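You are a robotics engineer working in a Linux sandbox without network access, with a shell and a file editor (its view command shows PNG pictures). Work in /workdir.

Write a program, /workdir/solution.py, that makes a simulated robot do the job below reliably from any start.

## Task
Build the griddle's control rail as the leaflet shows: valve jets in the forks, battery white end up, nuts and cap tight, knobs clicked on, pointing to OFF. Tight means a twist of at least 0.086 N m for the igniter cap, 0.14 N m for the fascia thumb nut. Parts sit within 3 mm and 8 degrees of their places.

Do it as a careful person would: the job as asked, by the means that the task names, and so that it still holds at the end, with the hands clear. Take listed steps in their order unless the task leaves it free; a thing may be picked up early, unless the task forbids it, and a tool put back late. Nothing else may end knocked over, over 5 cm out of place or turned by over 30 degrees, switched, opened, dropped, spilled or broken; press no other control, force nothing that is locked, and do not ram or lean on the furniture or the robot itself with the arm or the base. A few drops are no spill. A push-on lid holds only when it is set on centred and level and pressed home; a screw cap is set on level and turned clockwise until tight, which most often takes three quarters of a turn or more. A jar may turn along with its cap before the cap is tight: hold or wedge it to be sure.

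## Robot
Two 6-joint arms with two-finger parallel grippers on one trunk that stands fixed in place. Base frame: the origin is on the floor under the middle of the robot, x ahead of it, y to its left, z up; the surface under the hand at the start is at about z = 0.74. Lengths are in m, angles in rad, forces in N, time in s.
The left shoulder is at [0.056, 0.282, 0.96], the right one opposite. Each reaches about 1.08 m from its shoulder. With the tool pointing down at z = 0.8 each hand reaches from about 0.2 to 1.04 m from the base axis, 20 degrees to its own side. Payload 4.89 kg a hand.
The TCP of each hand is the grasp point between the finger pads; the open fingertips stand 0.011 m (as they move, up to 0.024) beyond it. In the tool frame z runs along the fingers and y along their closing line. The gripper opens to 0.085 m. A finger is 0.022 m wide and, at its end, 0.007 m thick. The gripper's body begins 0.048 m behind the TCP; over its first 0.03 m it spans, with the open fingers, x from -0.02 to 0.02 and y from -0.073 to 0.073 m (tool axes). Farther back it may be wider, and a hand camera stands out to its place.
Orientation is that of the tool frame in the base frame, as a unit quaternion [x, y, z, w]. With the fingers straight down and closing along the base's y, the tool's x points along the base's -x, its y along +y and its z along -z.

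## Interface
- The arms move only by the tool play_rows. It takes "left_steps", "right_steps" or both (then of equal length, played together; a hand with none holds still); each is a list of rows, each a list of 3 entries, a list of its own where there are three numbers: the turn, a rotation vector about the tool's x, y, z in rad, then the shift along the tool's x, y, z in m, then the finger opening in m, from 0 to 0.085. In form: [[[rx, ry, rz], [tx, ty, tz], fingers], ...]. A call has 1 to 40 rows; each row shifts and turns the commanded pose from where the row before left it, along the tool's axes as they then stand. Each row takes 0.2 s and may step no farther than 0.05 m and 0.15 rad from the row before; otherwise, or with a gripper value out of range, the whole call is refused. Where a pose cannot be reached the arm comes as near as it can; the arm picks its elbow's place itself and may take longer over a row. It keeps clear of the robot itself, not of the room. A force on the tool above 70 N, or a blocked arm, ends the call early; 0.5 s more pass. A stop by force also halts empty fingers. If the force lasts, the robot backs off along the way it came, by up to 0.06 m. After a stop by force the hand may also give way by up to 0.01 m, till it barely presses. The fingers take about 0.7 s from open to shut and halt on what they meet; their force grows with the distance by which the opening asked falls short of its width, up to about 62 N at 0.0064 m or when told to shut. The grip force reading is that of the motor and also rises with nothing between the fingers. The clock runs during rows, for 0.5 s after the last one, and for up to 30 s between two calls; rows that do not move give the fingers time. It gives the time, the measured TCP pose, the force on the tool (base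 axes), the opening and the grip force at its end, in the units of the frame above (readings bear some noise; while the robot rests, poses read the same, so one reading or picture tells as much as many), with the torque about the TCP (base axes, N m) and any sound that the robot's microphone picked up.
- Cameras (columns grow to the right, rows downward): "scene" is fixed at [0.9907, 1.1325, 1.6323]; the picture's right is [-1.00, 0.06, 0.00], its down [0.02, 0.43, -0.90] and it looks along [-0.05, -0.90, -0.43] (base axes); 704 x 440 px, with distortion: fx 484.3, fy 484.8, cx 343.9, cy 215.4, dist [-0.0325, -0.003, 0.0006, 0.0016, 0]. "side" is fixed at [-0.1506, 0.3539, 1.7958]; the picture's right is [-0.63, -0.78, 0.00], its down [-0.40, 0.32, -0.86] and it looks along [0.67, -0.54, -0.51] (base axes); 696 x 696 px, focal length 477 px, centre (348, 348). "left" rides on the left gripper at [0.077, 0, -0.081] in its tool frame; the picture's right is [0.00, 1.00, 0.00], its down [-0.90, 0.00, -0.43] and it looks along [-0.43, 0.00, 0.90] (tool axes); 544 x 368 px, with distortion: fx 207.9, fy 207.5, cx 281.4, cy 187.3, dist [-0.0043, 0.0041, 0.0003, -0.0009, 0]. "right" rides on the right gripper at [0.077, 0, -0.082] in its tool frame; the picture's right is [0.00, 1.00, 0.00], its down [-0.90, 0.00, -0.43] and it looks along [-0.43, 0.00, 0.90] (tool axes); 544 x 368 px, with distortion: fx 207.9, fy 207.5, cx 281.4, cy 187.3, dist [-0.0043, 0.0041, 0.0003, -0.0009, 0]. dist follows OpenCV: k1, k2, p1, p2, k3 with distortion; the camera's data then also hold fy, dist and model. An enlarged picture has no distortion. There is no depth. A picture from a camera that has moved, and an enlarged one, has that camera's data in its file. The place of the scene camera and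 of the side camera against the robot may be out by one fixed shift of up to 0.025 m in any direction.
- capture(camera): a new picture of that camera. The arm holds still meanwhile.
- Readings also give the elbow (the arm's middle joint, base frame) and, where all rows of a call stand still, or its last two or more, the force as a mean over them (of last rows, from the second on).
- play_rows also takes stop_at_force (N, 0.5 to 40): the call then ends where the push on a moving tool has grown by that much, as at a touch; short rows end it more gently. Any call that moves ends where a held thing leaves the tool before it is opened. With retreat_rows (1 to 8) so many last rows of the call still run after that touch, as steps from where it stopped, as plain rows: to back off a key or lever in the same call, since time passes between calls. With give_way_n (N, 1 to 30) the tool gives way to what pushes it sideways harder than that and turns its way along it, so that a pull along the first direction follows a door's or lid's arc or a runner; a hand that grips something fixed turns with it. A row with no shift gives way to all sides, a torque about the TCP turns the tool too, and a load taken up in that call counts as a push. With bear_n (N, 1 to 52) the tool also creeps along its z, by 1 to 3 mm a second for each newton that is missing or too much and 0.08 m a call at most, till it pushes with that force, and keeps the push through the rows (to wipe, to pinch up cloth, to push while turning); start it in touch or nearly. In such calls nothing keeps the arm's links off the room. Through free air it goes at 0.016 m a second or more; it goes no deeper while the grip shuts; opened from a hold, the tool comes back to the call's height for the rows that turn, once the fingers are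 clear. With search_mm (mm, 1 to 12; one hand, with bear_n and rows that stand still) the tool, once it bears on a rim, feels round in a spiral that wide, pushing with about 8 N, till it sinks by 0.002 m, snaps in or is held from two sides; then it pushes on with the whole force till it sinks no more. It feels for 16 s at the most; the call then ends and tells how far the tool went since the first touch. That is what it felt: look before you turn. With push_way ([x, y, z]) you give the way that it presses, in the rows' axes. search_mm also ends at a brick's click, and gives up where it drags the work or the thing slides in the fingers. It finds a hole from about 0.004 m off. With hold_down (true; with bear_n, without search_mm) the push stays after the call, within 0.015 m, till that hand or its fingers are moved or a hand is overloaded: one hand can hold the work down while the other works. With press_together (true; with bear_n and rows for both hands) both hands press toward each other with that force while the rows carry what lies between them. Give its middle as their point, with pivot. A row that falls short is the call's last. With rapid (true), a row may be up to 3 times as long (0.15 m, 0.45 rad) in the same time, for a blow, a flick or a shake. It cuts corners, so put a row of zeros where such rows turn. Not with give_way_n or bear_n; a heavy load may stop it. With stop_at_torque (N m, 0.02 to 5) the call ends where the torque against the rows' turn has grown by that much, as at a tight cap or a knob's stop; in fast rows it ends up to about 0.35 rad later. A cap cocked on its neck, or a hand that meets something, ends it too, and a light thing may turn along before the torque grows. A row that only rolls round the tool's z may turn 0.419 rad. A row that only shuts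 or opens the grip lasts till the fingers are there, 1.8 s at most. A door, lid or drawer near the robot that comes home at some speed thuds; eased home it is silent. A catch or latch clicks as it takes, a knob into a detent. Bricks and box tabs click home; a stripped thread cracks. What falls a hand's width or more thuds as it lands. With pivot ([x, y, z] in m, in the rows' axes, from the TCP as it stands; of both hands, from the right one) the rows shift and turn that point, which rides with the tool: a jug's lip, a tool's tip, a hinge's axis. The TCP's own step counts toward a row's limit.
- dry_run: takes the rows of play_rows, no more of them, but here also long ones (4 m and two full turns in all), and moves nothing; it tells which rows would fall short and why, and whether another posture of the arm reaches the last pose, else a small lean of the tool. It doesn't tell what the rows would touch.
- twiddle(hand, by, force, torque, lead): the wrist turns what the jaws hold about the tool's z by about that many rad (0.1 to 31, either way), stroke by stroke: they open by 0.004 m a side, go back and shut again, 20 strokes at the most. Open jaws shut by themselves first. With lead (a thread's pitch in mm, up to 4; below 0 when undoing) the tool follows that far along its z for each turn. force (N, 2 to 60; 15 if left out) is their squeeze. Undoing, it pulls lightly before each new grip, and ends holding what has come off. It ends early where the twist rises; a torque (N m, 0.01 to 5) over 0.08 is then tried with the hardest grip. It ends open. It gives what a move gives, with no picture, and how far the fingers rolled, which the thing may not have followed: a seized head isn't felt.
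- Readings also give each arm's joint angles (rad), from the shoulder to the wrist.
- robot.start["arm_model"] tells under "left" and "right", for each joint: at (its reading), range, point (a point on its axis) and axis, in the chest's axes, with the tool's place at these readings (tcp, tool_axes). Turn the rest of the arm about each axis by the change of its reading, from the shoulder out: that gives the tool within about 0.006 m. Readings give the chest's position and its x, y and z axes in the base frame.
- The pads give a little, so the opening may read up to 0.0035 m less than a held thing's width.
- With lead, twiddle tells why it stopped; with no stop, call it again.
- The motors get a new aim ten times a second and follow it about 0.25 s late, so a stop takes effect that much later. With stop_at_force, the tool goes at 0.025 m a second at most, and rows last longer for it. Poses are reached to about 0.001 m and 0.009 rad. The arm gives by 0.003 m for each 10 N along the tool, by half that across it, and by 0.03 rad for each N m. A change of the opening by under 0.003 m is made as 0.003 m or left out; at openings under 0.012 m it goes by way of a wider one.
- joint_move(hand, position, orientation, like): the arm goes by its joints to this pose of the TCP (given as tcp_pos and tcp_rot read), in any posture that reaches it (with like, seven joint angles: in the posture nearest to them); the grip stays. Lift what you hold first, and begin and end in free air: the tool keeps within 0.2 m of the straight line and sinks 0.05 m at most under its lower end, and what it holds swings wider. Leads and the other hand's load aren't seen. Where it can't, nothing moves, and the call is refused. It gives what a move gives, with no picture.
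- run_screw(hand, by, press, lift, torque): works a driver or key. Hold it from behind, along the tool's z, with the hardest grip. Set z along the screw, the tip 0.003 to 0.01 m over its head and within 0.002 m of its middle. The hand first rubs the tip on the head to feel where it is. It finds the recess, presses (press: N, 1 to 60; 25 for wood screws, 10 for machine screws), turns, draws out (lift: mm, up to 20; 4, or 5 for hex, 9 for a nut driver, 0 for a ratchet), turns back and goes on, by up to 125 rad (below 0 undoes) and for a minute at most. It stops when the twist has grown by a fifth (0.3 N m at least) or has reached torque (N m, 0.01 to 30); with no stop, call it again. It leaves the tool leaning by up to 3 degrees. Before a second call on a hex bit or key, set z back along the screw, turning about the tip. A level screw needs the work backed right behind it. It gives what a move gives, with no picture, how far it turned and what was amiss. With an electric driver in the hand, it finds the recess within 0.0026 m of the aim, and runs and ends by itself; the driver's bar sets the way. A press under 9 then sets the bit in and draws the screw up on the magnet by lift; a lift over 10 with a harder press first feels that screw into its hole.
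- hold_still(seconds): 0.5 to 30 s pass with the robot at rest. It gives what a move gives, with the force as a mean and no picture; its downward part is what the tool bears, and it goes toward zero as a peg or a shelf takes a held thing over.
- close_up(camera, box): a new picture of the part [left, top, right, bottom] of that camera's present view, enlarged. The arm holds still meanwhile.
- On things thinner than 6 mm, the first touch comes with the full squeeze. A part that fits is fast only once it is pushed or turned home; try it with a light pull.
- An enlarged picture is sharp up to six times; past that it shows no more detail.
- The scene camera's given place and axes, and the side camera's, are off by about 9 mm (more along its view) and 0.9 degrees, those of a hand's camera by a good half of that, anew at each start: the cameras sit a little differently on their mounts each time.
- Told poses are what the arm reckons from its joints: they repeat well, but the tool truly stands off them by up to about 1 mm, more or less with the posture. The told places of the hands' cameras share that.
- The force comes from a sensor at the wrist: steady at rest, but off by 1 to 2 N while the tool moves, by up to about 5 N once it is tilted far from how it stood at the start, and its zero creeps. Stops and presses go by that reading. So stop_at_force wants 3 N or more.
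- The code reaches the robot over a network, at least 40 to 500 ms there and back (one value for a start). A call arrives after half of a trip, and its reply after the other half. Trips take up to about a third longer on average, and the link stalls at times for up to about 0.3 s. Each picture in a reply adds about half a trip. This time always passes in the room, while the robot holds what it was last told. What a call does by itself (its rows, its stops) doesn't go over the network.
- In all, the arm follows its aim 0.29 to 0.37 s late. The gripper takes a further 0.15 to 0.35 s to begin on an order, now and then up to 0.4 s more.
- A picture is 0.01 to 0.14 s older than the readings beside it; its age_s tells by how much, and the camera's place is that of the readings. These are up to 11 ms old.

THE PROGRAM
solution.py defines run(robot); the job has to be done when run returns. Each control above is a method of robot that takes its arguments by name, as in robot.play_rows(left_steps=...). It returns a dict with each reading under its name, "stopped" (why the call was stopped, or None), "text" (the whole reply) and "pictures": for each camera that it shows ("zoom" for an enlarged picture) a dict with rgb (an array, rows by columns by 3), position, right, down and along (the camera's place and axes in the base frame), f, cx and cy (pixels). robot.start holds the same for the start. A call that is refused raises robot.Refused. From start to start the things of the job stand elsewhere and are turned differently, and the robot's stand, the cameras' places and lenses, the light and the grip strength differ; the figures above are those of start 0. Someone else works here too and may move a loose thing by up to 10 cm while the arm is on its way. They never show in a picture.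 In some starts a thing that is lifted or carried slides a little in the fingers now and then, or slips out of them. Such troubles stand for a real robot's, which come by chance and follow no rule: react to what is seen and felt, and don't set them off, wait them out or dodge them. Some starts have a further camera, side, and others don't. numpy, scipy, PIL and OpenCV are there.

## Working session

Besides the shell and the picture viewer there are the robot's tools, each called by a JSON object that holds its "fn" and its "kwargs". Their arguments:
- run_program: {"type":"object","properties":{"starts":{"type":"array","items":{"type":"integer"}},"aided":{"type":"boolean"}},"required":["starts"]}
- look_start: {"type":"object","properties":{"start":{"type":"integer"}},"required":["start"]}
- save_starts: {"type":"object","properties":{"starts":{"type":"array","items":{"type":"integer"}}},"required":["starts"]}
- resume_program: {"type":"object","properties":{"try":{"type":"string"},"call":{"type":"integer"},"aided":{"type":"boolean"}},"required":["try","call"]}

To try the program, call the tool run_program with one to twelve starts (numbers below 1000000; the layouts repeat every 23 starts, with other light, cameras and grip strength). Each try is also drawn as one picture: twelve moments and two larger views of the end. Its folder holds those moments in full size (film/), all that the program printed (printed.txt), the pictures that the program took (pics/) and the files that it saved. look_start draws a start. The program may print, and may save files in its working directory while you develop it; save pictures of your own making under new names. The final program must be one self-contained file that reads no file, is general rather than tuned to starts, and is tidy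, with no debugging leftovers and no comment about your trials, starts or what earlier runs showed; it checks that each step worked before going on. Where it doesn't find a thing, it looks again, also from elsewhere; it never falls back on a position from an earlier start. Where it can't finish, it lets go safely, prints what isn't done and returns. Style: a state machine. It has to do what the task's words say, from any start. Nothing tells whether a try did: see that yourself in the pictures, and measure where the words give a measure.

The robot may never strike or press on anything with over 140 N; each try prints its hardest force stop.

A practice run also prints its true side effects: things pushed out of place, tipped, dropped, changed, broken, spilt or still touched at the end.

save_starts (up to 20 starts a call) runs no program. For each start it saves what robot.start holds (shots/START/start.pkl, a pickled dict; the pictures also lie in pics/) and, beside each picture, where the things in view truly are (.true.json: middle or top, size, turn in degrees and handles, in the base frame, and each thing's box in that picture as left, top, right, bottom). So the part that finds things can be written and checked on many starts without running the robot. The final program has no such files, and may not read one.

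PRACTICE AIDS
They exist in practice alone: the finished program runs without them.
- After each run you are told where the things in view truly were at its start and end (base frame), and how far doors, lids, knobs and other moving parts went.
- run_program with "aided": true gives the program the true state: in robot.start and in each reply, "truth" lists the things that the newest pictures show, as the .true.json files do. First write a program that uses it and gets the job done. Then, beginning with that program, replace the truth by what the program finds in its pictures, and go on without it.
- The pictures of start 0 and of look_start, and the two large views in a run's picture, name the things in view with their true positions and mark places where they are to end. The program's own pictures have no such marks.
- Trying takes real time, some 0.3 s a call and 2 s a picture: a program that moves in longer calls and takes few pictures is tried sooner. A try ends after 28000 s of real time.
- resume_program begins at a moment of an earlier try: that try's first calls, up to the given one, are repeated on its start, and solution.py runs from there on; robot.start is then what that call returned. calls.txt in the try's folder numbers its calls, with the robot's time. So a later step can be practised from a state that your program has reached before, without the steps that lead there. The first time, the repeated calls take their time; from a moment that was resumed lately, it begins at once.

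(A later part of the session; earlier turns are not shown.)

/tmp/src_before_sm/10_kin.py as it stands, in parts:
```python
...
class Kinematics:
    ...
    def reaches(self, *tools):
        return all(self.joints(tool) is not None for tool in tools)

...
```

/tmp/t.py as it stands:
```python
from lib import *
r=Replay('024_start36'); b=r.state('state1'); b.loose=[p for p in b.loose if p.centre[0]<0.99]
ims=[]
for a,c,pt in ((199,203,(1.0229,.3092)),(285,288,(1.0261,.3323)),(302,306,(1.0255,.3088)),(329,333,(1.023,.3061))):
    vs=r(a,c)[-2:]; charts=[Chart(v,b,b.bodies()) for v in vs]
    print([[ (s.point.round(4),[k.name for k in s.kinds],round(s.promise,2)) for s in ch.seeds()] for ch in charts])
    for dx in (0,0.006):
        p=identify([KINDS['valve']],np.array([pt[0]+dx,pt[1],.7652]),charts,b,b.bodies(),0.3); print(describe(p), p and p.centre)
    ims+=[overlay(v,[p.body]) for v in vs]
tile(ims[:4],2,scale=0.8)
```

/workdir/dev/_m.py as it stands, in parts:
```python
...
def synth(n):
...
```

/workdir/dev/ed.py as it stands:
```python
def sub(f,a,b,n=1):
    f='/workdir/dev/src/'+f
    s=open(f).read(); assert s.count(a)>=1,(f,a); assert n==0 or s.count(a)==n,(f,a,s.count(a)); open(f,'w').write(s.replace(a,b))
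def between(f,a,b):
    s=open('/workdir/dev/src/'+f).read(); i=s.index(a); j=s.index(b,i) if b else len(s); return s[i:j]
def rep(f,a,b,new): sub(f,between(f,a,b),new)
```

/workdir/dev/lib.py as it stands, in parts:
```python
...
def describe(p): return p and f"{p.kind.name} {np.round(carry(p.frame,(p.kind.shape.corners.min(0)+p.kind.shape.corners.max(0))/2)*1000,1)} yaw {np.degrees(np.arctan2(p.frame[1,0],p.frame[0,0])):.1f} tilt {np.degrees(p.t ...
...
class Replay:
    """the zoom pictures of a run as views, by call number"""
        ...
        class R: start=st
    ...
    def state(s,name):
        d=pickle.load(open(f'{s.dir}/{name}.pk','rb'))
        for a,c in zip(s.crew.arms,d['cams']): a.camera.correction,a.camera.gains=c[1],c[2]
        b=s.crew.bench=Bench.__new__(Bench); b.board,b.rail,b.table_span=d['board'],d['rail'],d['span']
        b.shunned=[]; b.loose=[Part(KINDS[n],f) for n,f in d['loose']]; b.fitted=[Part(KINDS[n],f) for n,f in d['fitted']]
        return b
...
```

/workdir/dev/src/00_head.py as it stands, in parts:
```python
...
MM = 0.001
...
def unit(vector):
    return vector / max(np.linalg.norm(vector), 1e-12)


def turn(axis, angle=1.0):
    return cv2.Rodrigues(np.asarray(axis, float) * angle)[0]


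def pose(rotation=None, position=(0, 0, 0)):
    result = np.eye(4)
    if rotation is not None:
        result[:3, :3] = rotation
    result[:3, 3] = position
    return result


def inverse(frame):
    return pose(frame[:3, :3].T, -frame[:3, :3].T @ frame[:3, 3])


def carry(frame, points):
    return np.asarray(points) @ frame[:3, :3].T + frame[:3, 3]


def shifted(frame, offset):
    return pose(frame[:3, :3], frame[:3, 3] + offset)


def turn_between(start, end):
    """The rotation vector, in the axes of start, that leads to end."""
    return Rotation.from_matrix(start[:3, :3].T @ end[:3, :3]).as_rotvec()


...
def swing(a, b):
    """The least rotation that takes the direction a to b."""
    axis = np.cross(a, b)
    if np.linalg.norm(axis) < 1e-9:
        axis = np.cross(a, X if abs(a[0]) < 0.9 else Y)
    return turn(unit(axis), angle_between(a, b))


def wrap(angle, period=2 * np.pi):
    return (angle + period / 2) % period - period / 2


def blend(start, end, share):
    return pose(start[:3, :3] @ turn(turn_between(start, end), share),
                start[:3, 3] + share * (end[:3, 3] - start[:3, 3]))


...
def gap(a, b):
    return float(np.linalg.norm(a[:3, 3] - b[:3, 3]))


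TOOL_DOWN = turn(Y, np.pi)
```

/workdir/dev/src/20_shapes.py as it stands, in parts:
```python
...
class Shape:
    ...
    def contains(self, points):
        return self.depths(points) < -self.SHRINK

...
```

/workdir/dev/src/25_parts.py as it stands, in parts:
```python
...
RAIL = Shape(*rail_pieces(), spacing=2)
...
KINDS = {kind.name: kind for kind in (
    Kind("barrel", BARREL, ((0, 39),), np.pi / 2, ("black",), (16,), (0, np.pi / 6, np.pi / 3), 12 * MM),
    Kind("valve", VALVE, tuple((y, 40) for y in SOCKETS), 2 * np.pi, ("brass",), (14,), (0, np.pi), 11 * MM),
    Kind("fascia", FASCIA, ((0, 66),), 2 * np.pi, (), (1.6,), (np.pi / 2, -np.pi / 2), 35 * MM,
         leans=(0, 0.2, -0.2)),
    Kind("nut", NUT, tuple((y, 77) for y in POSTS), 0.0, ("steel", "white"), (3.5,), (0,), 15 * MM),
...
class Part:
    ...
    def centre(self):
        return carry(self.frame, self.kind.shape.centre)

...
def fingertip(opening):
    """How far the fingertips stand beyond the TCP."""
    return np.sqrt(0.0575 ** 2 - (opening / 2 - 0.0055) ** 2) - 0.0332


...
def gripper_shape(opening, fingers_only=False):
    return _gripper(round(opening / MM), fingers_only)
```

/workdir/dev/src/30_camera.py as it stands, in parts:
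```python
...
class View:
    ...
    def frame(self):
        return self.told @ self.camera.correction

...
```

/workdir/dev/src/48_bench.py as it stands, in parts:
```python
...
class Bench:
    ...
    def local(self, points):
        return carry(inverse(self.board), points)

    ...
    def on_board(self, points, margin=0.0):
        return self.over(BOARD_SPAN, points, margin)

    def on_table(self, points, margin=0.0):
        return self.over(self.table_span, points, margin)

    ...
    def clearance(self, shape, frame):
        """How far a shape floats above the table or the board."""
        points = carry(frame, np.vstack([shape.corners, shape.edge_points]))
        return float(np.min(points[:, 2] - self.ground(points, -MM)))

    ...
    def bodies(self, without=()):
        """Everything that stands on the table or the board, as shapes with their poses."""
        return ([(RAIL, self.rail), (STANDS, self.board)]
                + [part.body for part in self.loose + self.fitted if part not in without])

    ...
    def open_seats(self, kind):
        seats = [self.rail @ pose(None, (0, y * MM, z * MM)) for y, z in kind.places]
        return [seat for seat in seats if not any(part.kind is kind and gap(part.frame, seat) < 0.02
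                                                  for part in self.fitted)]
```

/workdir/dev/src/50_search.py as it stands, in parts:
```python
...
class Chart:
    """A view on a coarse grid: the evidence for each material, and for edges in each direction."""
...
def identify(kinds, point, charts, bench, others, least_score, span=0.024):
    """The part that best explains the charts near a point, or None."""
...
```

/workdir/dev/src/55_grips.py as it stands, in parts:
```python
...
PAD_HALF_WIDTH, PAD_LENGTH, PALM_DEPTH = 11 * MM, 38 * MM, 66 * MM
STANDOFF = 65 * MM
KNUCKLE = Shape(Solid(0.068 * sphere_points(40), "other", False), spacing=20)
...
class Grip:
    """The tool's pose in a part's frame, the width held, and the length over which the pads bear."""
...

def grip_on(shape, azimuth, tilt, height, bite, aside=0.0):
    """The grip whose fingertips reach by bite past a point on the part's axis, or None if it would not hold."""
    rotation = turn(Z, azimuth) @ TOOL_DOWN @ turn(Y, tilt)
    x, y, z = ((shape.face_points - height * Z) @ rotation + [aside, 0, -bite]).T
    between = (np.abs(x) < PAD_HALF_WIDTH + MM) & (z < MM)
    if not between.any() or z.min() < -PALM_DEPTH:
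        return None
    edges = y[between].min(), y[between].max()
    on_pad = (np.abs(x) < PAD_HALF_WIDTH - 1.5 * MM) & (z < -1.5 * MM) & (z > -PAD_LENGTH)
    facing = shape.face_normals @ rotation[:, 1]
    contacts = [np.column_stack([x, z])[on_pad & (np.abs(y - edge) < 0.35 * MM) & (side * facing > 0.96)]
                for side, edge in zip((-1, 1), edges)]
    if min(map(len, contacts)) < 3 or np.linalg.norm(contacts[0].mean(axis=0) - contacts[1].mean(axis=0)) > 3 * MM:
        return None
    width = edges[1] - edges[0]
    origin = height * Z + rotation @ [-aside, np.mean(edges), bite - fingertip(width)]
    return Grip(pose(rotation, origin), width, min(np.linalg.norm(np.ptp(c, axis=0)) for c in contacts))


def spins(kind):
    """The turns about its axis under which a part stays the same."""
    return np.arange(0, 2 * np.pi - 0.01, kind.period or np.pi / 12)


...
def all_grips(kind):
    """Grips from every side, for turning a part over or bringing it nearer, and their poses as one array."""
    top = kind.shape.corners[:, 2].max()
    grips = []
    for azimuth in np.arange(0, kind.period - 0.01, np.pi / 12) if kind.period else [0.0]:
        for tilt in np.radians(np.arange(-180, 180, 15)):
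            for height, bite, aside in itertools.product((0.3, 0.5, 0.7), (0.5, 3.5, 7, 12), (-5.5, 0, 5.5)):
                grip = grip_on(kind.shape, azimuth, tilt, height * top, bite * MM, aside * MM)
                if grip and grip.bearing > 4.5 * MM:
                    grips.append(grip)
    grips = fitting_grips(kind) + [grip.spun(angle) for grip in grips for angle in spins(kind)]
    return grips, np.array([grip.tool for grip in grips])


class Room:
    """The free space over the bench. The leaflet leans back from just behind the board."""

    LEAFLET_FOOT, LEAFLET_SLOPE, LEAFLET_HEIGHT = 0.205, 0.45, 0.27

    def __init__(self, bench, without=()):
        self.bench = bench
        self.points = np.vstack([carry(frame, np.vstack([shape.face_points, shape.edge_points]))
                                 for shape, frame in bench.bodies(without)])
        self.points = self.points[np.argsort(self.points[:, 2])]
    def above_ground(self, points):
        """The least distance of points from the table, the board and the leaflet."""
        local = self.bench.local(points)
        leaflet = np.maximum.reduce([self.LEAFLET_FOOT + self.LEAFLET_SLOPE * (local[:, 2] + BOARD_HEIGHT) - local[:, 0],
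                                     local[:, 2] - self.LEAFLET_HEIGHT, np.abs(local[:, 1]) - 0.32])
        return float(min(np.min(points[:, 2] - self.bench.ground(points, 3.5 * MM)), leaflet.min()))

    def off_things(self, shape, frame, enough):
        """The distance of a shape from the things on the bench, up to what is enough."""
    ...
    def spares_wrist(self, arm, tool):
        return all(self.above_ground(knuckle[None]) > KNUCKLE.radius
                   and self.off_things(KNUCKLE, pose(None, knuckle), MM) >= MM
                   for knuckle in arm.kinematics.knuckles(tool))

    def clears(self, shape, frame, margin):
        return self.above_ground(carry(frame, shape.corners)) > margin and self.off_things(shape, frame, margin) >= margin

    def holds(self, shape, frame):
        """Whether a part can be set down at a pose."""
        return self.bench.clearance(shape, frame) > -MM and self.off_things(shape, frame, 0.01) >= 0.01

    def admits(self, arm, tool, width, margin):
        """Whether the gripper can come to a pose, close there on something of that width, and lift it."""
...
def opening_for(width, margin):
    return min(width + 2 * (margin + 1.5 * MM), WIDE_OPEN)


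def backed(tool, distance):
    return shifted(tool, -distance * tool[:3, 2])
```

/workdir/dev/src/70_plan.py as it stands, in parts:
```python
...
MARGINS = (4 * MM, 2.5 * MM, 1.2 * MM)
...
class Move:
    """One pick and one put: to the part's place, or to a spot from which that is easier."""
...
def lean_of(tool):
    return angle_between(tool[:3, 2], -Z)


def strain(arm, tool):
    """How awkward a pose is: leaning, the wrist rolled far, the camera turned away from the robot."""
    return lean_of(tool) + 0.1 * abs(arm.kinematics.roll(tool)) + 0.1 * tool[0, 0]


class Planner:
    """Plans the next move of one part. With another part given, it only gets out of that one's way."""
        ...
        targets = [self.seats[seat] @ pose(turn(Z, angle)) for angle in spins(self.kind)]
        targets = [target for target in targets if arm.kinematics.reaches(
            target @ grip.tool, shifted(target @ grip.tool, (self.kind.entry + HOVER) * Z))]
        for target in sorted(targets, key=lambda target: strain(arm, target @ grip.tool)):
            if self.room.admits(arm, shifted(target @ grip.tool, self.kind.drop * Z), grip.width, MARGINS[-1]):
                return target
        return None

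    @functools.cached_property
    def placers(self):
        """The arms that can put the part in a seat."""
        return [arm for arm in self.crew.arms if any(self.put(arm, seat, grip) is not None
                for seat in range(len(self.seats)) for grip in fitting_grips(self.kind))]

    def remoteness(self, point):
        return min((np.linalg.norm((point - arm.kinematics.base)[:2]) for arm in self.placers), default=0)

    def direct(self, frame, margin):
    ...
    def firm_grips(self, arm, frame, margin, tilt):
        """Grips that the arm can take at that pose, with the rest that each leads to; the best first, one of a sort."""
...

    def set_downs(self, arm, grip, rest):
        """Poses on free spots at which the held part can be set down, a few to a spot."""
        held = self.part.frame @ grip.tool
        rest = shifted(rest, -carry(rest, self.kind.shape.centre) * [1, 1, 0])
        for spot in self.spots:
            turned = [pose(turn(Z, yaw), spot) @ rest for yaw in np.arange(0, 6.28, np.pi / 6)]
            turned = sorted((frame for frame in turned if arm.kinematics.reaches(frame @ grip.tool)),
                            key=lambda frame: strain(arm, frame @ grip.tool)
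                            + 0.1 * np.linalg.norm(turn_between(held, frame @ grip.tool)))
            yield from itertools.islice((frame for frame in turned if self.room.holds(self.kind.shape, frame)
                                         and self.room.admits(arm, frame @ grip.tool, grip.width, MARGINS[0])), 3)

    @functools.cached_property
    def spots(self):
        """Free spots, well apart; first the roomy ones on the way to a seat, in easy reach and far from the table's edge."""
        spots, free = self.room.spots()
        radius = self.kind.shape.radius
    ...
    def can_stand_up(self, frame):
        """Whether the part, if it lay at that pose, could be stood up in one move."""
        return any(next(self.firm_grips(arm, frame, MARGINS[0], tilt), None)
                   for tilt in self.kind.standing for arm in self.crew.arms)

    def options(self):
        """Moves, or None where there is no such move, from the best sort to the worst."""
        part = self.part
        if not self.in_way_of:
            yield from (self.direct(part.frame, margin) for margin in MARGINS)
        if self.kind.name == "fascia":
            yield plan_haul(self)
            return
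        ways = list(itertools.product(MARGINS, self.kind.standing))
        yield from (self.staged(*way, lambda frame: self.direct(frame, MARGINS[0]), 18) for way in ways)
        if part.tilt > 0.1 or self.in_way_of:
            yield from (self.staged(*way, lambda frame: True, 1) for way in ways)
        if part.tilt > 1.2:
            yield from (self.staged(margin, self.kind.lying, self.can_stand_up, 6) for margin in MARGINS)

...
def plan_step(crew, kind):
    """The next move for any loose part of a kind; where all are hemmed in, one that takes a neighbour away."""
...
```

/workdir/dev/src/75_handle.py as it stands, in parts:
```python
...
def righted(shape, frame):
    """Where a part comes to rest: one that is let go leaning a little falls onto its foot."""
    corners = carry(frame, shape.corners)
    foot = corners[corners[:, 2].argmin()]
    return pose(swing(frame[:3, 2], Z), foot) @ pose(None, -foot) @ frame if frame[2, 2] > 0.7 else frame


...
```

View /tmp/m.png

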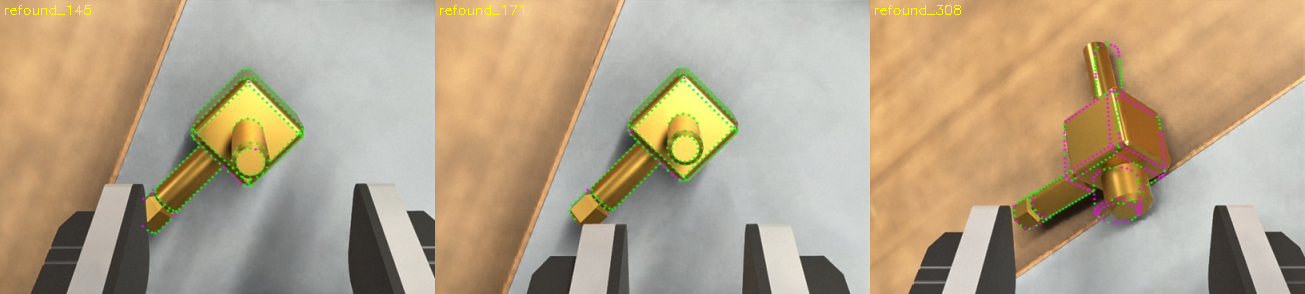

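```bash
cd /workdir/dev && export PYTHONPATH=/workdir/dev && python3 /tmp/t.py
```

```text
Traceback (most recent call last):
  File "/tmp/t.py", line 1, in <module>
    from lib import *
  File "/workdir/dev/lib.py", line 4, in <module>
    exec(compile(open(_f).read(), _f, 'exec'))
    ~~~~^^^^^^^^^^^^^^^^^^^^^^^^^^^^^^^^^^^^^^
  File "/workdir/dev/src/00_head.py", line 10, in <module>
    import cv2
ModuleNotFoundError: No module named 'cv2'
```

```bash
cd /workdir/dev && cp /tmp/t.py _t.py && python3 _t.py
```

```text
[[(array([0.9631, 0.2375, 0.7652]), ['nut', 'battery', 'valve'], 0.91), (array([1.0208, 0.3077, 0.7652]), ['valve', 'knob'], 0.48), (array([0.9633, 0.2535, 0.7652]), ['barrel', 'cap', 'nut', 'battery'], 0.23), (array([0.9994, 0.2492, 0.7652]), ['barrel', 'cap'], 0.2), (array([1.0116, 0.3105, 0.7652]), ['valve', 'knob'], 0.16)], [(array([1.0246, 0.3134, 0.7652]), ['valve'], 0.6), (array([0.9676, 0.2584, 0.7652]), ['barrel', 'cap'], 0.42), (array([1.0143, 0.3245, 0.7652]), ['valve'], 0.15), (array([0.9565, 0.2586, 0.7652]), ['barrel', 'cap'], 0.32), (array([1.0008, 0.2573, 0.7652]), ['barrel', 'cap'], 0.31)]]
valve [1047.8  315.   753.1] yaw 84.0 tilt 111.3 s 0.80 [1.0403 0.3081 0.7567]
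valve [1047.8  315.   753.1] yaw 84.1 tilt 111.4 s 0.80 [1.0403 0.3081 0.7568]
[[(array([0.9991, 0.2509, 0.7652]), ['barrel', 'cap'], 0.2), (array([1.0216, 0.3043, 0.7652]), ['valve'], 0.57), (array([0.9991, 0.2509, 0.7652]), ['barrel', 'cap'], 0.2), (array([1.0111, 0.312 , 0.7652]), ['valve'], 0.14)], [(array([1.014 , 0.32  , 0.7652]), ['valve', 'knob', 'barrel', 'cap'], 0.19), (array([0.9828, 0.2531, 0.7652]), ['barrel', 'cap'], 0.47), (array([1.0063, 0.3171, 0.7652]), ['valve'], 0.14), (array([0.995 , 0.2565, 0.7652]), ['barrel', 'cap'], 0.35)]]
valve [1048.   314.8  753.1] yaw 83.7 tilt 111.2 s 0.79 [1.0405 0.3079 0.7567]
valve [1048.   314.8  753.1] yaw 83.7 tilt 111.2 s 0.79 [1.0405 0.3079 0.7567]
[[(array([0.9662, 0.2375, 0.7652]), ['nut', 'battery', 'valve'], 0.91), (array([1.0219, 0.3038, 0.7652]), ['valve'], 0.56), (array([0.9664, 0.2534, 0.7652]), ['barrel', 'cap', 'nut', 'battery'], 0.23), (array([1.0113, 0.3093, 0.7652]), ['valve'], 0.16)], [(array([1.0259, 0.3128, 0.7652]), ['valve'], 0.62), (array([0.9666, 0.2575, 0.7652]), ['barrel', 'cap'], 0.43), (array([1.0143, 0.3237, 0.7652]), ['valve'], 0.16), (array([0.957 , 0.255 , 0.7652]), ['barrel', 'cap'], 0.34)]]
valve [1047.8  315.   753.2] yaw 83.6 tilt 111.3 s 0.78 [1.0403 0.308  0.7568]
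valve [1047.8  315.   753.2] yaw 83.6 tilt 111.3 s 0.78 [1.0403 0.308  0.7568]
[[(array([0.9634, 0.2487, 0.7652]), ['nut', 'battery', 'barrel', 'cap'], 0.38), (array([0.9967, 0.2321, 0.7652]), ['battery', 'nut', 'valve'], 0.94), (array([1.0221, 0.3044, 0.7652]), ['valve'], 0.55), (array([0.9633, 0.235 , 0.7652]), ['nut', 'battery'], 0.97), (array([0.9995, 0.251 , 0.7652]), ['nut', 'battery', 'barrel', 'cap'], 0.24), (array([1.0113, 0.3099, 0.7652]), ['valve'], 0.15)], [(array([1.025 , 0.3144, 0.7652]), ['valve'], 0.59), (array([0.9876, 0.2596, 0.7652]), ['barrel', 'cap'], 0.41), (array([1.0134, 0.325 , 0.7652]), ['valve'], 0.12), (array([0.9555, 0.2577, 0.7652]), ['barrel', 'cap'], 0.29), (array([1.001 , 0.2597, 0.7652]), ['barrel', 'cap'], 0.31)]]
valve [1047.9  315.   753.1] yaw 83.7 tilt 111.3 s 0.79 [1.0404 0.3081 0.7567]
valve [1047.9  315.   753.1] yaw 83.7 tilt 111.3 s 0.79 [1.0404 0.3081 0.7567]
```

```bash
cd /workdir/dev && cat > _t.py <<'EOF'
from lib import *
r=Replay('024_start36'); b=r.state('state4'); b.loose=[p for p in b.loose if p.centre[0]<0.99 or p.kind.name!='valve']
vs=r(285,288)[-2:]; charts=[Chart(v,b,b.bodies()) for v in vs]
p=identify([KINDS['valve']],np.array([1.0261,.3323,.7652]),charts,b,b.bodies(),0.3); b.loose.append(p)
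for i in range(4):
    t=time.time(); m=plan_step(r.crew,KINDS['valve']); print(describe(m.part),m.arm.hand,m.final,m.margin,m.grip.width,m.grip.bearing,np.degrees([lean_of(m.part.frame@m.grip.tool),lean_of(m.target@m.grip.tool)]),m.target[:3,3],time.time()-t); m.part.frame=m.target
    if m.final: break
EOF
python3 _t.py
```

```text
Traceback (most recent call last):
  File "/workdir/dev/_t.py", line 6, in <module>
    t=time.time(); m=plan_step(r.crew,KINDS['valve']); print(describe(m.part),m.arm.hand,m.final,m.margin,m.grip.width,m.grip.bearing,np.degrees([lean_of(m.part.frame@m.grip.tool),lean_of(m.target@m.grip.tool)]),m.target[:3,3],time.time()-t); m.part.frame=m.target
                     ~~~~~~~~~^^^^^^^^^^^^^^^^^^^^^^^
  File "/workdir/dev/src/70_plan.py", line 184, in plan_step
    raise Setback(f"there is no way to take a {kind.name}" if parts else f"no loose {kind.name} is known")
lib.Setback: there is no way to take a valve
```

```bash
cd /workdir/dev && sed -i '/^for i in range(4)/,$d' _t.py && cat >> _t.py <<'EOF'
import collections
room=Room(b,[p]); arm=r.crew.arms[0]; c=collections.Counter(); print(p.frame.round(2))
for g in all_grips(p.kind)[0]:
    tool=p.frame@g.tool
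    if lean_of(tool)>np.radians(70) or not arm.kinematics.reaches(tool): continue
    margin=MARGINS[-1]; shut,opened=gripper_shape(g.width),gripper_shape(opening_for(g.width,margin)); so=backed(tool,STANDOFF)
    t=(room.above_ground(carry(tool,shut.corners))>1.2*MM, room.above_ground(carry(tool, opened.corners[opened.corners[:, 2] < 0])) > 3 * MM + margin, bool(arm.kinematics.reaches(tool,so,shifted(tool,.03*Z))), room.spares_wrist(arm,tool), room.off_things(opened,tool,margin)>=margin,
       *[room.clears(shut,shifted(tool,h*Z),MM) for h in (0,.03,.06)], *[room.clears(opened,f,margin) for f in [shifted(so, 0.06 * Z), shifted(so, 0.03 * Z), so, blend(so, tool, 0.5)]])
    c[''.join('.' if x else 'X' for x in t),round(np.degrees(lean_of(tool))),round(float(g.width),3),round(abs(float(tool[2,1])),2),round(np.degrees(lean_of(g.tool)))]+=1
for k,v in sorted(c.items())[:30]: print(k,v)
EOF
python3 _t.py
```

```text
[[ 0.11  0.38  0.92  1.02]
 [ 0.99  0.07 -0.15  0.3 ]
 [-0.12  0.92 -0.36  0.77]
 [ 0.    0.    0.    1.  ]]
('X....X......', 25, 0.022, 0.12, 135) 2
('X....X......', 25, 0.052, 0.12, 135) 4
('X....X......', 39, 0.022, 0.12, 150) 1
('X....X......', 39, 0.052, 0.12, 150) 2
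('X....XX.....', 25, 0.022, 0.12, 135) 2
('XX...X......', 25, 0.052, 0.12, 135) 1
('XX...X......', 39, 0.022, 0.12, 150) 1
('XX...X......', 39, 0.052, 0.12, 150) 3
('XX...XX.....', 39, 0.022, 0.12, 150) 2
('XX..XX......', 39, 0.052, 0.12, 150) 2
('XX..XXX....X', 54, 0.052, 0.12, 165) 1
('XX.X.X.....X', 69, 0.022, 0.92, 180) 6
('XX.X.X....XX', 68, 0.022, 0.92, 165) 26
('XX.X.X....XX', 69, 0.022, 0.92, 180) 42
('XX.X.XX...XX', 54, 0.052, 0.12, 165) 1
('XX.X.XX...XX', 68, 0.022, 0.92, 165) 5
('XX.X.XX...XX', 69, 0.022, 0.92, 180) 15
('XX.X.XX..XXX', 69, 0.052, 0.12, 180) 3
('XX.X.XXX.XXX', 69, 0.052, 0.12, 180) 3
('XX.XXX....XX', 68, 0.022, 0.92, 150) 41
('XX.XXX....XX', 68, 0.022, 0.92, 165) 36
('XX.XXX...XXX', 68, 0.022, 0.92, 150) 3
('XX.XXXX....X', 54, 0.052, 0.12, 165) 4
('XX.XXXX...XX', 68, 0.022, 0.92, 150) 4
('XX.XXXX...XX', 68, 0.022, 0.92, 165) 5
('XX.XXXX...XX', 69, 0.022, 0.92, 180) 9
('XX.XXXX..XXX', 68, 0.022, 0.92, 150) 24
('XX.XXXX..XXX', 70, 0.022, 0.92, 135) 44
('XX.XXXXX.XXX', 69, 0.052, 0.12, 180) 3
```

```bash
cd /workdir/dev && cat _m.py | head -32; cat > _o.py <<'EOF'
"""planner against dropped parts: _o.py SEED COUNT"""
exec(open('_m.py').read().split("if __name__=='__main__'")[0])
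import collections
@functools.cache
def stable(kind):
    sh=kind.shape; hull=ConvexHull(sh.corners); out={}
    for eq,tri in zip(hull.equations,hull.simplices):
        P=hull.points[tri]; foot=sh.centre-(eq[:3]@sh.centre+eq[3])*eq[:3]
        w=np.linalg.lstsq(np.vstack([P.T,np.ones(3)*0.01]),np.r_[foot,0.01],rcond=None)[0]
        if w.min()>-1e-3: out[tuple(eq[:3].round(3))]=1
    groups=collections.defaultdict(list)
    for n in out: groups[round(np.degrees(np.arccos(np.clip(-n[2],-1,1)))/8) if not kind.name=='valve' else tuple(np.round(np.array(n)*2))].append(np.array(n))
    return list(groups.values())
def stage(n,kind,rng):
    crew=synth(n); b=crew.bench; rest=None
    for k in KINDS.values():
        ps=[p for p in b.loose if p.kind is k]; rng.shuffle(ps); seats=b.open_seats(k); rng.shuffle(seats)
        cnt=len(ps) if k is not kind else rng.integers(len(ps))
        for p,s in list(zip(ps,seats))[:cnt]: b.loose.remove(p); b.fitted.append(Part(k,s))
        if k is kind:
            part=ps[cnt]
            for p,s in list(zip(ps,seats))[cnt+1:]: b.loose.remove(p); b.fitted.append(Part(k,s))
            return crew,part,seats[cnt]
def case(seed):
    rng=np.random.default_rng(seed)
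    kind=KINDS[rng.choice(['barrel']+['valve']*5+['nut']*2+['battery','cap']+['knob']*5)]; n=int(rng.integers(23))
    crew,part,seat=stage(n,kind,rng); b=crew.bench; room=Room(b,[part]); c0=part.centre
    for _ in range(200):
        g=stable(kind); g=g[rng.integers(len(g))]; R=turn(Z,rng.uniform(0,6.3))@swing(unit(g[rng.integers(len(g))]),-Z)
        s=0 if rng.random()<0.6 else rng.random(); xy=c0+s*(seat[:3,3]-c0)+rng.normal(0,0.02+0.02*(s>0),3)
        f=pose(R,xy-R@kind.shape.centre); f=shifted(f,-b.clearance(kind.shape,f)*Z)
        on=b.on_board(carry(f,kind.shape.corners))
        if on.all()==on.any() and room.off_things(kind.shape,f,0.001)>0 and b.on_table(xy[None],-0.01)[0] and room.above_ground(carry(f,kind.shape.corners))>-0.013 and not RAIL.contains(carry(inverse(b.rail),np.array([[xy[0],xy[1],.752+.027]])))[0]: break
    part.frame=f; return n,crew,part
if __name__=='__main__':
  bad=0; seeds=range(int(sys.argv[1]),int(sys.argv[1])+int(sys.argv[2])) if sys.argv[1]!='-' else list(map(int,sys.argv[2:]))
  for seed in seeds:
    n,crew,part=case(seed); b=crew.bench; d=describe(part); rel=(carry(inverse(b.rail),part.centre)*1000).round(); t=time.time(); out=''; ok=False
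    for i in range(6):
        try: m=plan_step(crew,part.kind)
        except Setback: break
        out+=f" {m.part.kind.name[:3]}{m.arm.hand[0]}{np.degrees([lean_of(m.part.frame@m.grip.tool),lean_of(m.target@m.grip.tool)]).round().astype(int)}"
        m.part.frame=righted(m.part.kind.shape,m.target)
        if m.final: ok=True; break
    if not ok or sys.argv[1]=='-' or time.time()-t>60: bad+=not ok; print(seed,'ok' if ok else 'FAIL',n,d,rel,out,f'{time.time()-t:.0f}s',flush=True)
  print('failed',bad,'of',len(seeds))
EOF
(timeout 570 python3 _o.py 0 60 > /tmp/o1.txt 2>&1 & timeout 570 python3 _o.py 100 60 > /tmp/o2.txt 2>&1; wait); cat /tmp/o1.txt /tmp/o2.txt
```

```text
exec(open('lib.py').read())
exec(open('_j.py').read().split("if __name__")[0].split("\n",1)[1])
def snap(*a): pass
NAMES={'gas valve':'valve','igniter barrel':'barrel','control fascia':'fascia','fascia thumb nut':'nut','igniter battery':'battery','igniter cap':'cap','burner knob':'knob'}
RAILS={2:(.795,-.115),4:(.795,-.115),6:(.795,-.115),9:(0.845,-0.115),11:(0.795,-0.015),13:(0.845,-0.015),15:(0.845,-0.065),20:(0.845,-0.015)}
class FakeRobot: pass
def synth(n):
    T=truth(n); r=FakeRobot(); r.start=pickle.load(open(f'/workdir/shots/{n}/start.pkl','rb')); crew=Crew(r)
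    b=[t for t in T if 'board' in t['name']]; rr=[t for t in T if t['name']=='gas rail']
    xy=(rr[0]['centre'][0],rr[0]['centre'][1]-0.013) if rr else (b[0]['centre'][0]-0.015,b[0]['centre'][1]) if b else RAILS[n]
    bench=crew.bench=Bench.__new__(Bench); bench.rail=pose(None,(*xy,0.752)); bench.table_span=[(-216,208),(-660,532)]; bench.loose=[]; bench.fitted=[]; bench.shunned=[]; bench.board=bench.rail
    for t in T:
        if t['name'] in NAMES:
            k=KINDS[NAMES[t['name']]]; R=turn(Z,np.radians(t['yaw']+90))
            if k.name=='fascia': R=turn(Y,np.radians(t['tilt']))@R
            elif t['tilt']>60: R=R@turn(X if k.name=='valve' else Y,np.radians(t['tilt']))
            f=pose(R,np.array(t['centre'])-R@((k.shape.corners.min(0)+k.shape.corners.max(0))/2))
            if k.name!='fascia': f=shifted(f,-bench.clearance(k.shape,f)*Z)
            bench.loose.append(Part(k,f))
    return crew
if __name__=='__main__':
  for n in map(int,sys.argv[1:]):
    crew=synth(n); bench=crew.bench
    for k in('barrel','valve'):
        bench.loose=[p for p in bench.loose if p.kind.name!=k]; bench.fitted+=[Part(KINDS[k],s) for s in bench.open_seats(KINDS[k])]
    f=[p for p in bench.loose if p.kind.name=='fascia'][0]; out=f'{n} {np.round(bench.local(f.frame[:3,3])[:2]*1000)}'
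    for step in range(5):
        t=time.time(); pl=Planner(crew,f); m=next(filter(None,(pl.direct(f.frame,g) for g in MARGINS)),None)
        if m: out+=f' | direct {m.arm.hand} lean {np.degrees(lean_of(f.frame@m.grip.tool)):.0f}'; break
        h=plan_haul(pl)
        if not h: out+=f' | NONE {time.time()-t:.1f}s'; break
        out+=f' | haul {np.round(bench.local(h.target[:3,3])[:2]*1000)} leans {[round(np.degrees(lean_of(f.frame@x))) for x in h.holds]} cam {[np.round((f.frame@x)[:2,0],1).tolist() for x in h.holds]} {time.time()-t:.1f}s'; f.frame=h.target
15 FAIL 15 knob [ 784.7 -141.3  764.8] yaw 102.1 tilt 180.0 s 0.00 [-60. -76.  16.]  123s
16 FAIL 13 battery [882.9   6.8 777. ] yaw -124.1 tilt 180.0 s 0.00 [38. 22. 25.]  152s
19 ok 9 battery [ 683.6 -111.2  765. ] yaw 101.9 tilt 180.0 s 0.00 [-161.    4.   13.]  capr[0 0] batr[45 45] batr[45 45] batr[0 0] 201s
106 FAIL 22 battery [715.4 -81.9 777. ] yaw -150.3 tilt 180.0 s 0.00 [-130.  -67.   25.]  185s
133 FAIL 22 nut [ 784.5 -215.5  758.7] yaw 135.1 tilt 180.0 s 0.00 [ -60. -201.    6.]  77s
145 FAIL 13 nut [ 782.4 -145.4  758.7] yaw -82.0 tilt 180.0 s 0.00 [ -63. -130.    6.]  93s
```

```bash
cd /workdir/dev && cat > _t.py <<'EOF'
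exec(open('_o.py').read().split("\nif __name__")[0])
for seed in (15,133,145):
    n,crew,p=case(seed); b=crew.bench; pl=Planner(crew,p); print(seed,describe(p),[ (q.kind.name,(1000*(q.centre-p.centre))[:2].round()) for q in b.loose if q is not p and np.linalg.norm(q.centre-p.centre)<.15])
    for arm in crew.arms:
        t=time.time(); gs=list(itertools.islice(pl.firm_grips(arm,p.frame,MARGINS[-1],p.kind.lying),4)); print(' ',arm.hand,len(gs),round(time.time()-t,1),[round(np.degrees(lean_of(p.frame@g.tool))) for g,_ in gs])
        for g,rest in gs:
            ts=list(itertools.islice(pl.set_downs(arm,g,rest),6)); print('    ',len(ts),[pl.can_stand_up(x) for x in ts],round(time.time()-t,1))
EOF
timeout 500 python3 _t.py
```

```text
15 knob [ 784.7 -141.3  764.8] yaw 102.1 tilt 180.0 s 0.00 []
  left 4 2.7 [30, 30, 30, 30]
     6 [False, False, False, False, False, False] 5.0
     6 [False, False, False, False, False, False] 6.8
     6 [False, False, False, False, False, False] 9.4
     6 [False, False, False, False, False, False] 12.5
  right 4 0.9 [30, 30, 30, 30]
     6 [False, False, False, False, False, False] 3.8
     6 [False, False, False, False, False, False] 5.3
     6 [False, False, False, False, False, False] 9.2
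     6 [False, False, False, False, False, False] 11.7
133 nut [ 784.5 -215.5  758.7] yaw 135.1 tilt 180.0 s 0.00 [('battery', array([-80., 116.]))]
  left 2 1.0 [60, 60]
     6 [False, False, False, False, False, False] 3.4
     6 [False, False, False, False, False, False] 5.5
  right 4 0.8 [60, 60, 60, 60]
     6 [False, False, False, False, False, False] 3.0
     6 [False, False, False, False, False, False] 5.0
     6 [False, False, False, False, False, False] 7.2
     6 [False, False, False, False, False, False] 9.3
145 nut [ 782.4 -145.4  758.7] yaw -82.0 tilt 180.0 s 0.00 [('battery', array([-104.,  107.]))]
  left 4 0.8 [60, 60, 60, 60]
     6 [False, False, False, False, False, False] 2.7
     6 [False, False, False, False, False, False] 4.7
     6 [False, False, False, False, False, False] 7.2
     6 [False, False, False, False, False, False] 10.0
  right 4 0.9 [60, 60, 60, 60]
     6 [False, False, False, False, False, False] 3.5
     6 [False, False, False, False, False, False] 5.7
     6 [False, False, False, False, False, False] 8.0
     6 [False, False, False, False, False, False] 9.7
```

```bash
cd /workdir/dev
cat > _t.py <<'EOF'
exec(open('_o.py').read().split("\nif __name__")[0])
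for seed in (15,133):
    n,crew,p=case(seed); b=crew.bench; pl=Planner(crew,p); print(seed,describe(p))
    arm=crew.arms[1]
    g,rest=next(pl.firm_grips(arm,p.frame,MARGINS[-1],p.kind.lying))
    for x in itertools.islice(pl.set_downs(arm,g,rest),0,60,4):
        t=time.time(); print('  ',(b.local(x[:3,3])*1000).round(), x[:3,2].round(2), pl.can_stand_up(x), round(time.time()-t,2))
EOF
timeout 500 python3 _t.py
```

```text
15 knob [ 784.7 -141.3  764.8] yaw 102.1 tilt 180.0 s 0.00
   [-79. -42.  20.] [ 0.47 -0.81 -0.36] False 0.58
   [-82. -20.  20.] [ 0.81 -0.47 -0.36] False 0.25
   [-80.  -7.  20.] [ 0.47  0.81 -0.36] False 0.6
   [-99. -28.  20.] [-0.   -0.93 -0.36] True 0.26
   [-104.   -4.   20.] [ 0.47 -0.81 -0.36] False 0.47
   [-101.  -72.   20.] [ 0.    0.93 -0.36] True 0.46
   [-112.  -78.   20.] [-0.   -0.93 -0.36] True 0.21
   [-72.  51.  20.] [ 0.93 -0.   -0.36] False 0.18
   [-80. 118.  20.] [ 0.47  0.81 -0.36] False 0.41
   [-91. 158.  20.] [ 0.47 -0.81 -0.36] False 0.33
   [-113.  141.   20.] [ 0.    0.93 -0.36] True 0.23
   [-97. 176.  20.] [ 0.93 -0.   -0.36] False 0.23
   [-120.  180.   20.] [ 0.81 -0.47 -0.36] False 0.33
   [-113.  191.   20.] [ 0.    0.93 -0.36] True 0.14
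   [-72. 226.  20.] [ 0.93 -0.   -0.36] False 0.15
133 nut [ 784.5 -215.5  758.7] yaw 135.1 tilt 180.0 s 0.00
   [-70. -75.  13.] [1. 0. 0.] False 0.22
   [-69. -54.  13.] [0.87 0.5  0.  ] False 0.31
   [-70. -25.  13.] [1. 0. 0.] False 0.22
   [-69.  -4.  13.] [0.87 0.5  0.  ] False 0.32
   [-69.  29.  13.] [ 0.87 -0.5   0.  ] False 0.33
   [-95. -25.  13.] [1. 0. 0.] False 0.23
   [-107. -129.   13.] [0.87 0.5  0.  ] False 0.51
   [-94.  -4.  13.] [0.87 0.5  0.  ] False 0.35
   [-94.  21.  13.] [0.87 0.5  0.  ] False 0.6
   [-116.  -56.   13.] [ 0.5  -0.87  0.  ] False 0.93
   [-116.  -44.   13.] [0.5  0.87 0.  ] False 0.95
   [-69. 121.  13.] [0.87 0.5  0.  ] False 0.57
   [-119.    9.   13.] [0.87 0.5  0.  ] False 0.59
   [-91. 106.  13.] [0.5  0.87 0.  ] False 0.88
   [-120.  112.   13.] [1. 0. 0.] False 0.4
```

```bash
cd /workdir/dev && cat > /tmp/e.py <<'EOF'
import sys; sys.path.insert(0,'/workdir/dev')
from ed import *
rep('70_plan.py','    def set_downs(','    @functools.cached_property\n    def spots','''    def set_downs(self, arm, grip, rest):
        """Poses on free spots at which the held part can be set down, a few to a spot and turned well apart."""
        held = self.part.frame @ grip.tool
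        rest = shifted(rest, -carry(rest, self.kind.shape.centre) * [1, 1, 0])
        for spot in self.spots:
            frames = {yaw: pose(turn(Z, yaw), spot) @ rest for yaw in np.arange(0, 6.28, np.pi / 6)}
            costs = {yaw: strain(arm, frame @ grip.tool) + 0.1 * np.linalg.norm(turn_between(held, frame @ grip.tool))
                     for yaw, frame in frames.items() if arm.kinematics.reaches(frame @ grip.tool)}
            taken = []
            for yaw in sorted(costs, key=costs.get):
                if (all(abs(wrap(yaw - other)) > 1.4 for other in taken) and self.room.holds(self.kind.shape, frames[yaw])
                        and self.room.admits(arm, frames[yaw] @ grip.tool, grip.width, MARGINS[0])):
                    taken.append(yaw)
                    yield frames[yaw]

''')
sub('70_plan.py','self.can_stand_up, 6)','self.can_stand_up, 16)')
EOF
python3 /tmp/e.py; (timeout 570 python3 _o.py - 15 16 19 > /tmp/o1.txt 2>&1 & timeout 570 python3 _o.py - 133 145 106 > /tmp/o2.txt 2>&1; wait); cat /tmp/o1.txt /tmp/o2.txt
```

```text
15 ok 15 knob [ 784.7 -141.3  764.8] yaw 102.1 tilt 180.0 s 0.00 [-60. -76.  16.]  knor[30 39] knor[36 43] knol[0 0] 17s
16 FAIL 13 battery [882.9   6.8 777. ] yaw -124.1 tilt 180.0 s 0.00 [38. 22. 25.]  175s
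19 ok 9 battery [ 683.6 -111.2  765. ] yaw 101.9 tilt 180.0 s 0.00 [-161.    4.   13.]  batr[45 45] batr[45 45] batr[0 0] 27s
failed 1 of 3
133 FAIL 22 nut [ 784.5 -215.5  758.7] yaw 135.1 tilt 180.0 s 0.00 [ -60. -201.    6.]  254s
145 ok 13 nut [ 782.4 -145.4  758.7] yaw -82.0 tilt 180.0 s 0.00 [ -63. -130.    6.]  nutr[60 30] nutr[45 45] nutr[0 0] 5s
106 ok 22 battery [715.4 -81.9 777. ] yaw -150.3 tilt 180.0 s 0.00 [-130.  -67.   25.]  batr[45 45] batr[30 60] batr[0 0] 19s
failed 1 of 3
```

```bash
cd /workdir/dev && cat > /tmp/e.py <<'EOF'
import sys; sys.path.insert(0,'/workdir/dev')
from ed import *
rep('55_grips.py','def grip_on(','    between =','''def grip_at(shape, rotation, tips):
    """The grip with the tool so turned and the fingertips on both sides of a point, or None if it would not hold."""
    x, y, z = ((shape.face_points - tips) @ rotation).T
''')
rep('55_grips.py','    origin = height * Z + rotation','def spins(','''    origin = tips + rotation @ [0, np.mean(edges), -fingertip(width)]
    return Grip(pose(rotation, origin), width, min(np.linalg.norm(np.ptp(c, axis=0)) for c in contacts))


def grip_on(shape, azimuth, tilt, height, bite, aside=0.0):
    """The grip across a part's axis whose fingertips reach by bite past the axis at that height, or None."""
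    rotation = turn(Z, azimuth) @ TOOL_DOWN @ turn(Y, tilt)
    return grip_at(shape, rotation, height * Z + rotation @ [-aside, 0, bite])


''')
sub('55_grips.py','grip.bearing > 4.5 * MM','grip.bearing > LEAST_BEARING')
sub('55_grips.py','STANDOFF = 65 * MM','STANDOFF, LEAST_BEARING = 65 * MM, 4.5 * MM')
sub('55_grips.py','''class Room:
''','''def makeshift_grips(part):
    """Grips on any two opposite faces of a part as it lies, the most upright first."""
    shape, down = part.kind.shape, -part.frame[2, :3]
    walls = np.flatnonzero(np.abs(shape.face_normals @ down) < 0.5)
    for lean, index in itertools.product(np.radians((0, 15, -15, 30, -30, 45, -45)), walls[::len(walls) // 150 + 1]):
        across = shape.face_normals[index]
        along = turn(across, lean) @ unit(down - across * (down @ across))
        grip = grip_at(shape, np.column_stack([np.cross(across, along), across, along]),
                       shape.face_points[index] + 4 * MM * along)
        if grip and grip.bearing > LEAST_BEARING:
            yield grip


class Room:
''')
sub('70_plan.py','''    def options(self):''','''    def rescued(self, margin):
        """The move that takes the part, just as it lies, to a spot with more room round it."""
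        shape, frame = self.part.body
        takes = ((arm, grip) for grip in makeshift_grips(self.part) for arm in self.crew.arms
                 if self.room.admits(arm, frame @ grip.tool, grip.width, margin))
        for arm, grip in itertools.islice(takes, 4):
            lowest = min(shape.lowest(frame), gripper_shape(grip.width).lowest(frame @ grip.tool) - 2 * MM)
            for target in itertools.islice(self.set_downs(arm, grip, shifted(frame, -lowest * Z)), 100):
                if gap(target, frame) > 0.04 and self.room.off_things(shape, target, 0.045) >= 0.045:
                    return Move(arm, self.part, grip, target, margin, False)
        return None

    def options(self):''')
sub('70_plan.py','''self.can_stand_up, 16) for margin in MARGINS)
''','''self.can_stand_up, 16) for margin in MARGINS)
        yield from (self.rescued(margin) for margin in MARGINS)
''')
EOF
python3 /tmp/e.py; cat > _t.py <<'EOF'
from lib import *
r=Replay('024_start36'); b=r.state('state4'); b.loose=[p for p in b.loose if p.centre[0]<0.99 or p.kind.name!='valve']
vs=r(285,288)[-2:]; charts=[Chart(v,b,b.bodies()) for v in vs]
p=identify([KINDS['valve']],np.array([1.0261,.3323,.7652]),charts,b,b.bodies(),0.3); b.loose.append(p)
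for i in range(4):
    t=time.time(); m=plan_step(r.crew,KINDS['valve']); print(describe(m.part),m.arm.hand,m.final,m.margin,m.grip.width,m.grip.bearing,np.degrees([lean_of(m.part.frame@m.grip.tool),lean_of(m.target@m.grip.tool)]),m.grip.tool[:3,3],m.target[:3,3],time.time()-t); m.part.frame=m.target
    if m.final: break
EOF
(timeout 570 python3 _t.py > /tmp/o1.txt 2>&1 & timeout 570 python3 _o.py - 133 16 > /tmp/o2.txt 2>&1; wait); cat /tmp/o1.txt /tmp/o2.txt
```

```text
Traceback (most recent call last):
  File "/workdir/dev/_t.py", line 6, in <module>
    t=time.time(); m=plan_step(r.crew,KINDS['valve']); print(describe(m.part),m.arm.hand,m.final,m.margin,m.grip.width,m.grip.bearing,np.degrees([lean_of(m.part.frame@m.grip.tool),lean_of(m.target@m.grip.tool)]),m.grip.tool[:3,3],m.target[:3,3],time.time()-t); m.part.frame=m.target
                     ~~~~~~~~~^^^^^^^^^^^^^^^^^^^^^^^
  File "/workdir/dev/src/70_plan.py", line 200, in plan_step
    raise Setback(f"there is no way to take a {kind.name}" if parts else f"no loose {kind.name} is known")
lib.Setback: there is no way to take a valve
133 ok 22 nut [ 784.5 -215.5  758.7] yaw 135.1 tilt 180.0 s 0.00 [ -60. -201.    6.]  nutr[0 0] nutr[60 30] nutr[45 45] nutl[0 0] 155s
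16 FAIL 13 battery [882.9   6.8 777. ] yaw -124.1 tilt 180.0 s 0.00 [38. 22. 25.]  101s
failed 1 of 2
```

```bash
cd /workdir/dev && sed -i '/^for i in range(4)/,$d' _t.py && cat >> _t.py <<'EOF'
import collections
room=Room(b,[p]); arm=r.crew.arms[0]; c=collections.Counter(); print(p.frame.round(2))
for g in makeshift_grips(p):
    tool=p.frame@g.tool
    if not arm.kinematics.reaches(tool): c['unreach']+=1; continue
    margin=MARGINS[-1]; shut,opened=gripper_shape(g.width),gripper_shape(opening_for(g.width,margin)); so=backed(tool,STANDOFF)
    t=(room.above_ground(carry(tool,shut.corners))>1.2*MM, room.above_ground(carry(tool, opened.corners[opened.corners[:, 2] < 0])) > 3 * MM + margin, bool(arm.kinematics.reaches(tool,so,shifted(tool,.03*Z))), room.spares_wrist(arm,tool), room.off_things(opened,tool,margin)>=margin,
       *[room.clears(shut,shifted(tool,h*Z),MM) for h in (0,.03,.06)], *[room.clears(opened,f,margin) for f in [shifted(so, 0.06 * Z), shifted(so, 0.03 * Z), so, blend(so, tool, 0.5)]])
    c[str((''.join('.' if x else 'X' for x in t),round(np.degrees(lean_of(tool))),round(float(g.width),3),tool[:3,1].round(1),round(room.above_ground(carry(tool,shut.corners))*1000)))]+=1
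for k,v in sorted(c.items())[:30]: print(k,v)
print(c['unreach'], b.board[:3,3], b.local(p.centre))
EOF
python3 _t.py
```

```text
[[ 0.11  0.38  0.92  1.02]
 [ 0.99  0.07 -0.15  0.3 ]
 [-0.12  0.92 -0.36  0.77]
 [ 0.    0.    0.    1.  ]]
('X....X......', 17, 0.052, array([ 0.1,  1. , -0.1]), -1) 1
('X....X......', 17, 0.052, array([ 0.1,  1. , -0.1]), -11) 1
('X....X......', 17, 0.052, array([ 0.1,  1. , -0.1]), -12) 1
('X....X......', 17, 0.052, array([ 0.1,  1. , -0.1]), -2) 2
('X....X......', 17, 0.052, array([ 0.1,  1. , -0.1]), -5) 2
('X....X......', 17, 0.052, array([ 0.1,  1. , -0.1]), -6) 1
('X....X......', 17, 0.052, array([ 0.1,  1. , -0.1]), -7) 1
('X....X......', 17, 0.052, array([ 0.1,  1. , -0.1]), -8) 1
('X....X......', 17, 0.052, array([ 0.1,  1. , -0.1]), -9) 1
('X....X......', 17, 0.052, array([-0.1, -1. ,  0.1]), -6) 1
('X....X......', 23, 0.009, array([ 0.9, -0.1,  0.4]), -5) 1
('X....X......', 23, 0.009, array([ 0.9, -0.1,  0.4]), -6) 1
('X....X......', 23, 0.009, array([-0.9,  0.1, -0.4]), -5) 1
('X....X......', 23, 0.009, array([-0.9,  0.1, -0.4]), -6) 1
('X....X......', 28, 0.009, array([ 0.9, -0.1,  0.4]), -3) 1
('X....X......', 28, 0.009, array([ 0.9, -0.1,  0.4]), -7) 1
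('X....X......', 28, 0.009, array([ 0.9, -0.1,  0.4]), -8) 1
('X....X......', 28, 0.009, array([-0.9,  0.1, -0.4]), -8) 2
('X....X......', 31, 0.052, array([ 0.1,  1. , -0.1]), -11) 1
('X....X......', 31, 0.052, array([ 0.1,  1. , -0.1]), -3) 3
('X....X......', 31, 0.052, array([ 0.1,  1. , -0.1]), -4) 2
('X....X......', 31, 0.052, array([ 0.1,  1. , -0.1]), -7) 1
('X....X......', 31, 0.052, array([ 0.1,  1. , -0.1]), -8) 2
('X....X......', 31, 0.052, array([ 0.1,  1. , -0.1]), -9) 1
('X....X......', 37, 0.009, array([ 0.9, -0.1,  0.4]), 0) 1
('X....X......', 37, 0.009, array([ 0.9, -0.1,  0.4]), 1) 1
('X....X......', 37, 0.009, array([-0.9,  0.1, -0.4]), 0) 2
('X....X......', 50, 0.009, array([-0.9,  0.1, -0.4]), -1) 1
('X....X......', 50, 0.009, array([-0.9,  0.1, -0.4]), 0) 1
('XX...X......', 17, 0.052, array([-0.1, -1. ,  0.1]), -1) 1
329 [ 0.8445 -0.0148  0.7532] [0.1943 0.3238 0.0036]
```

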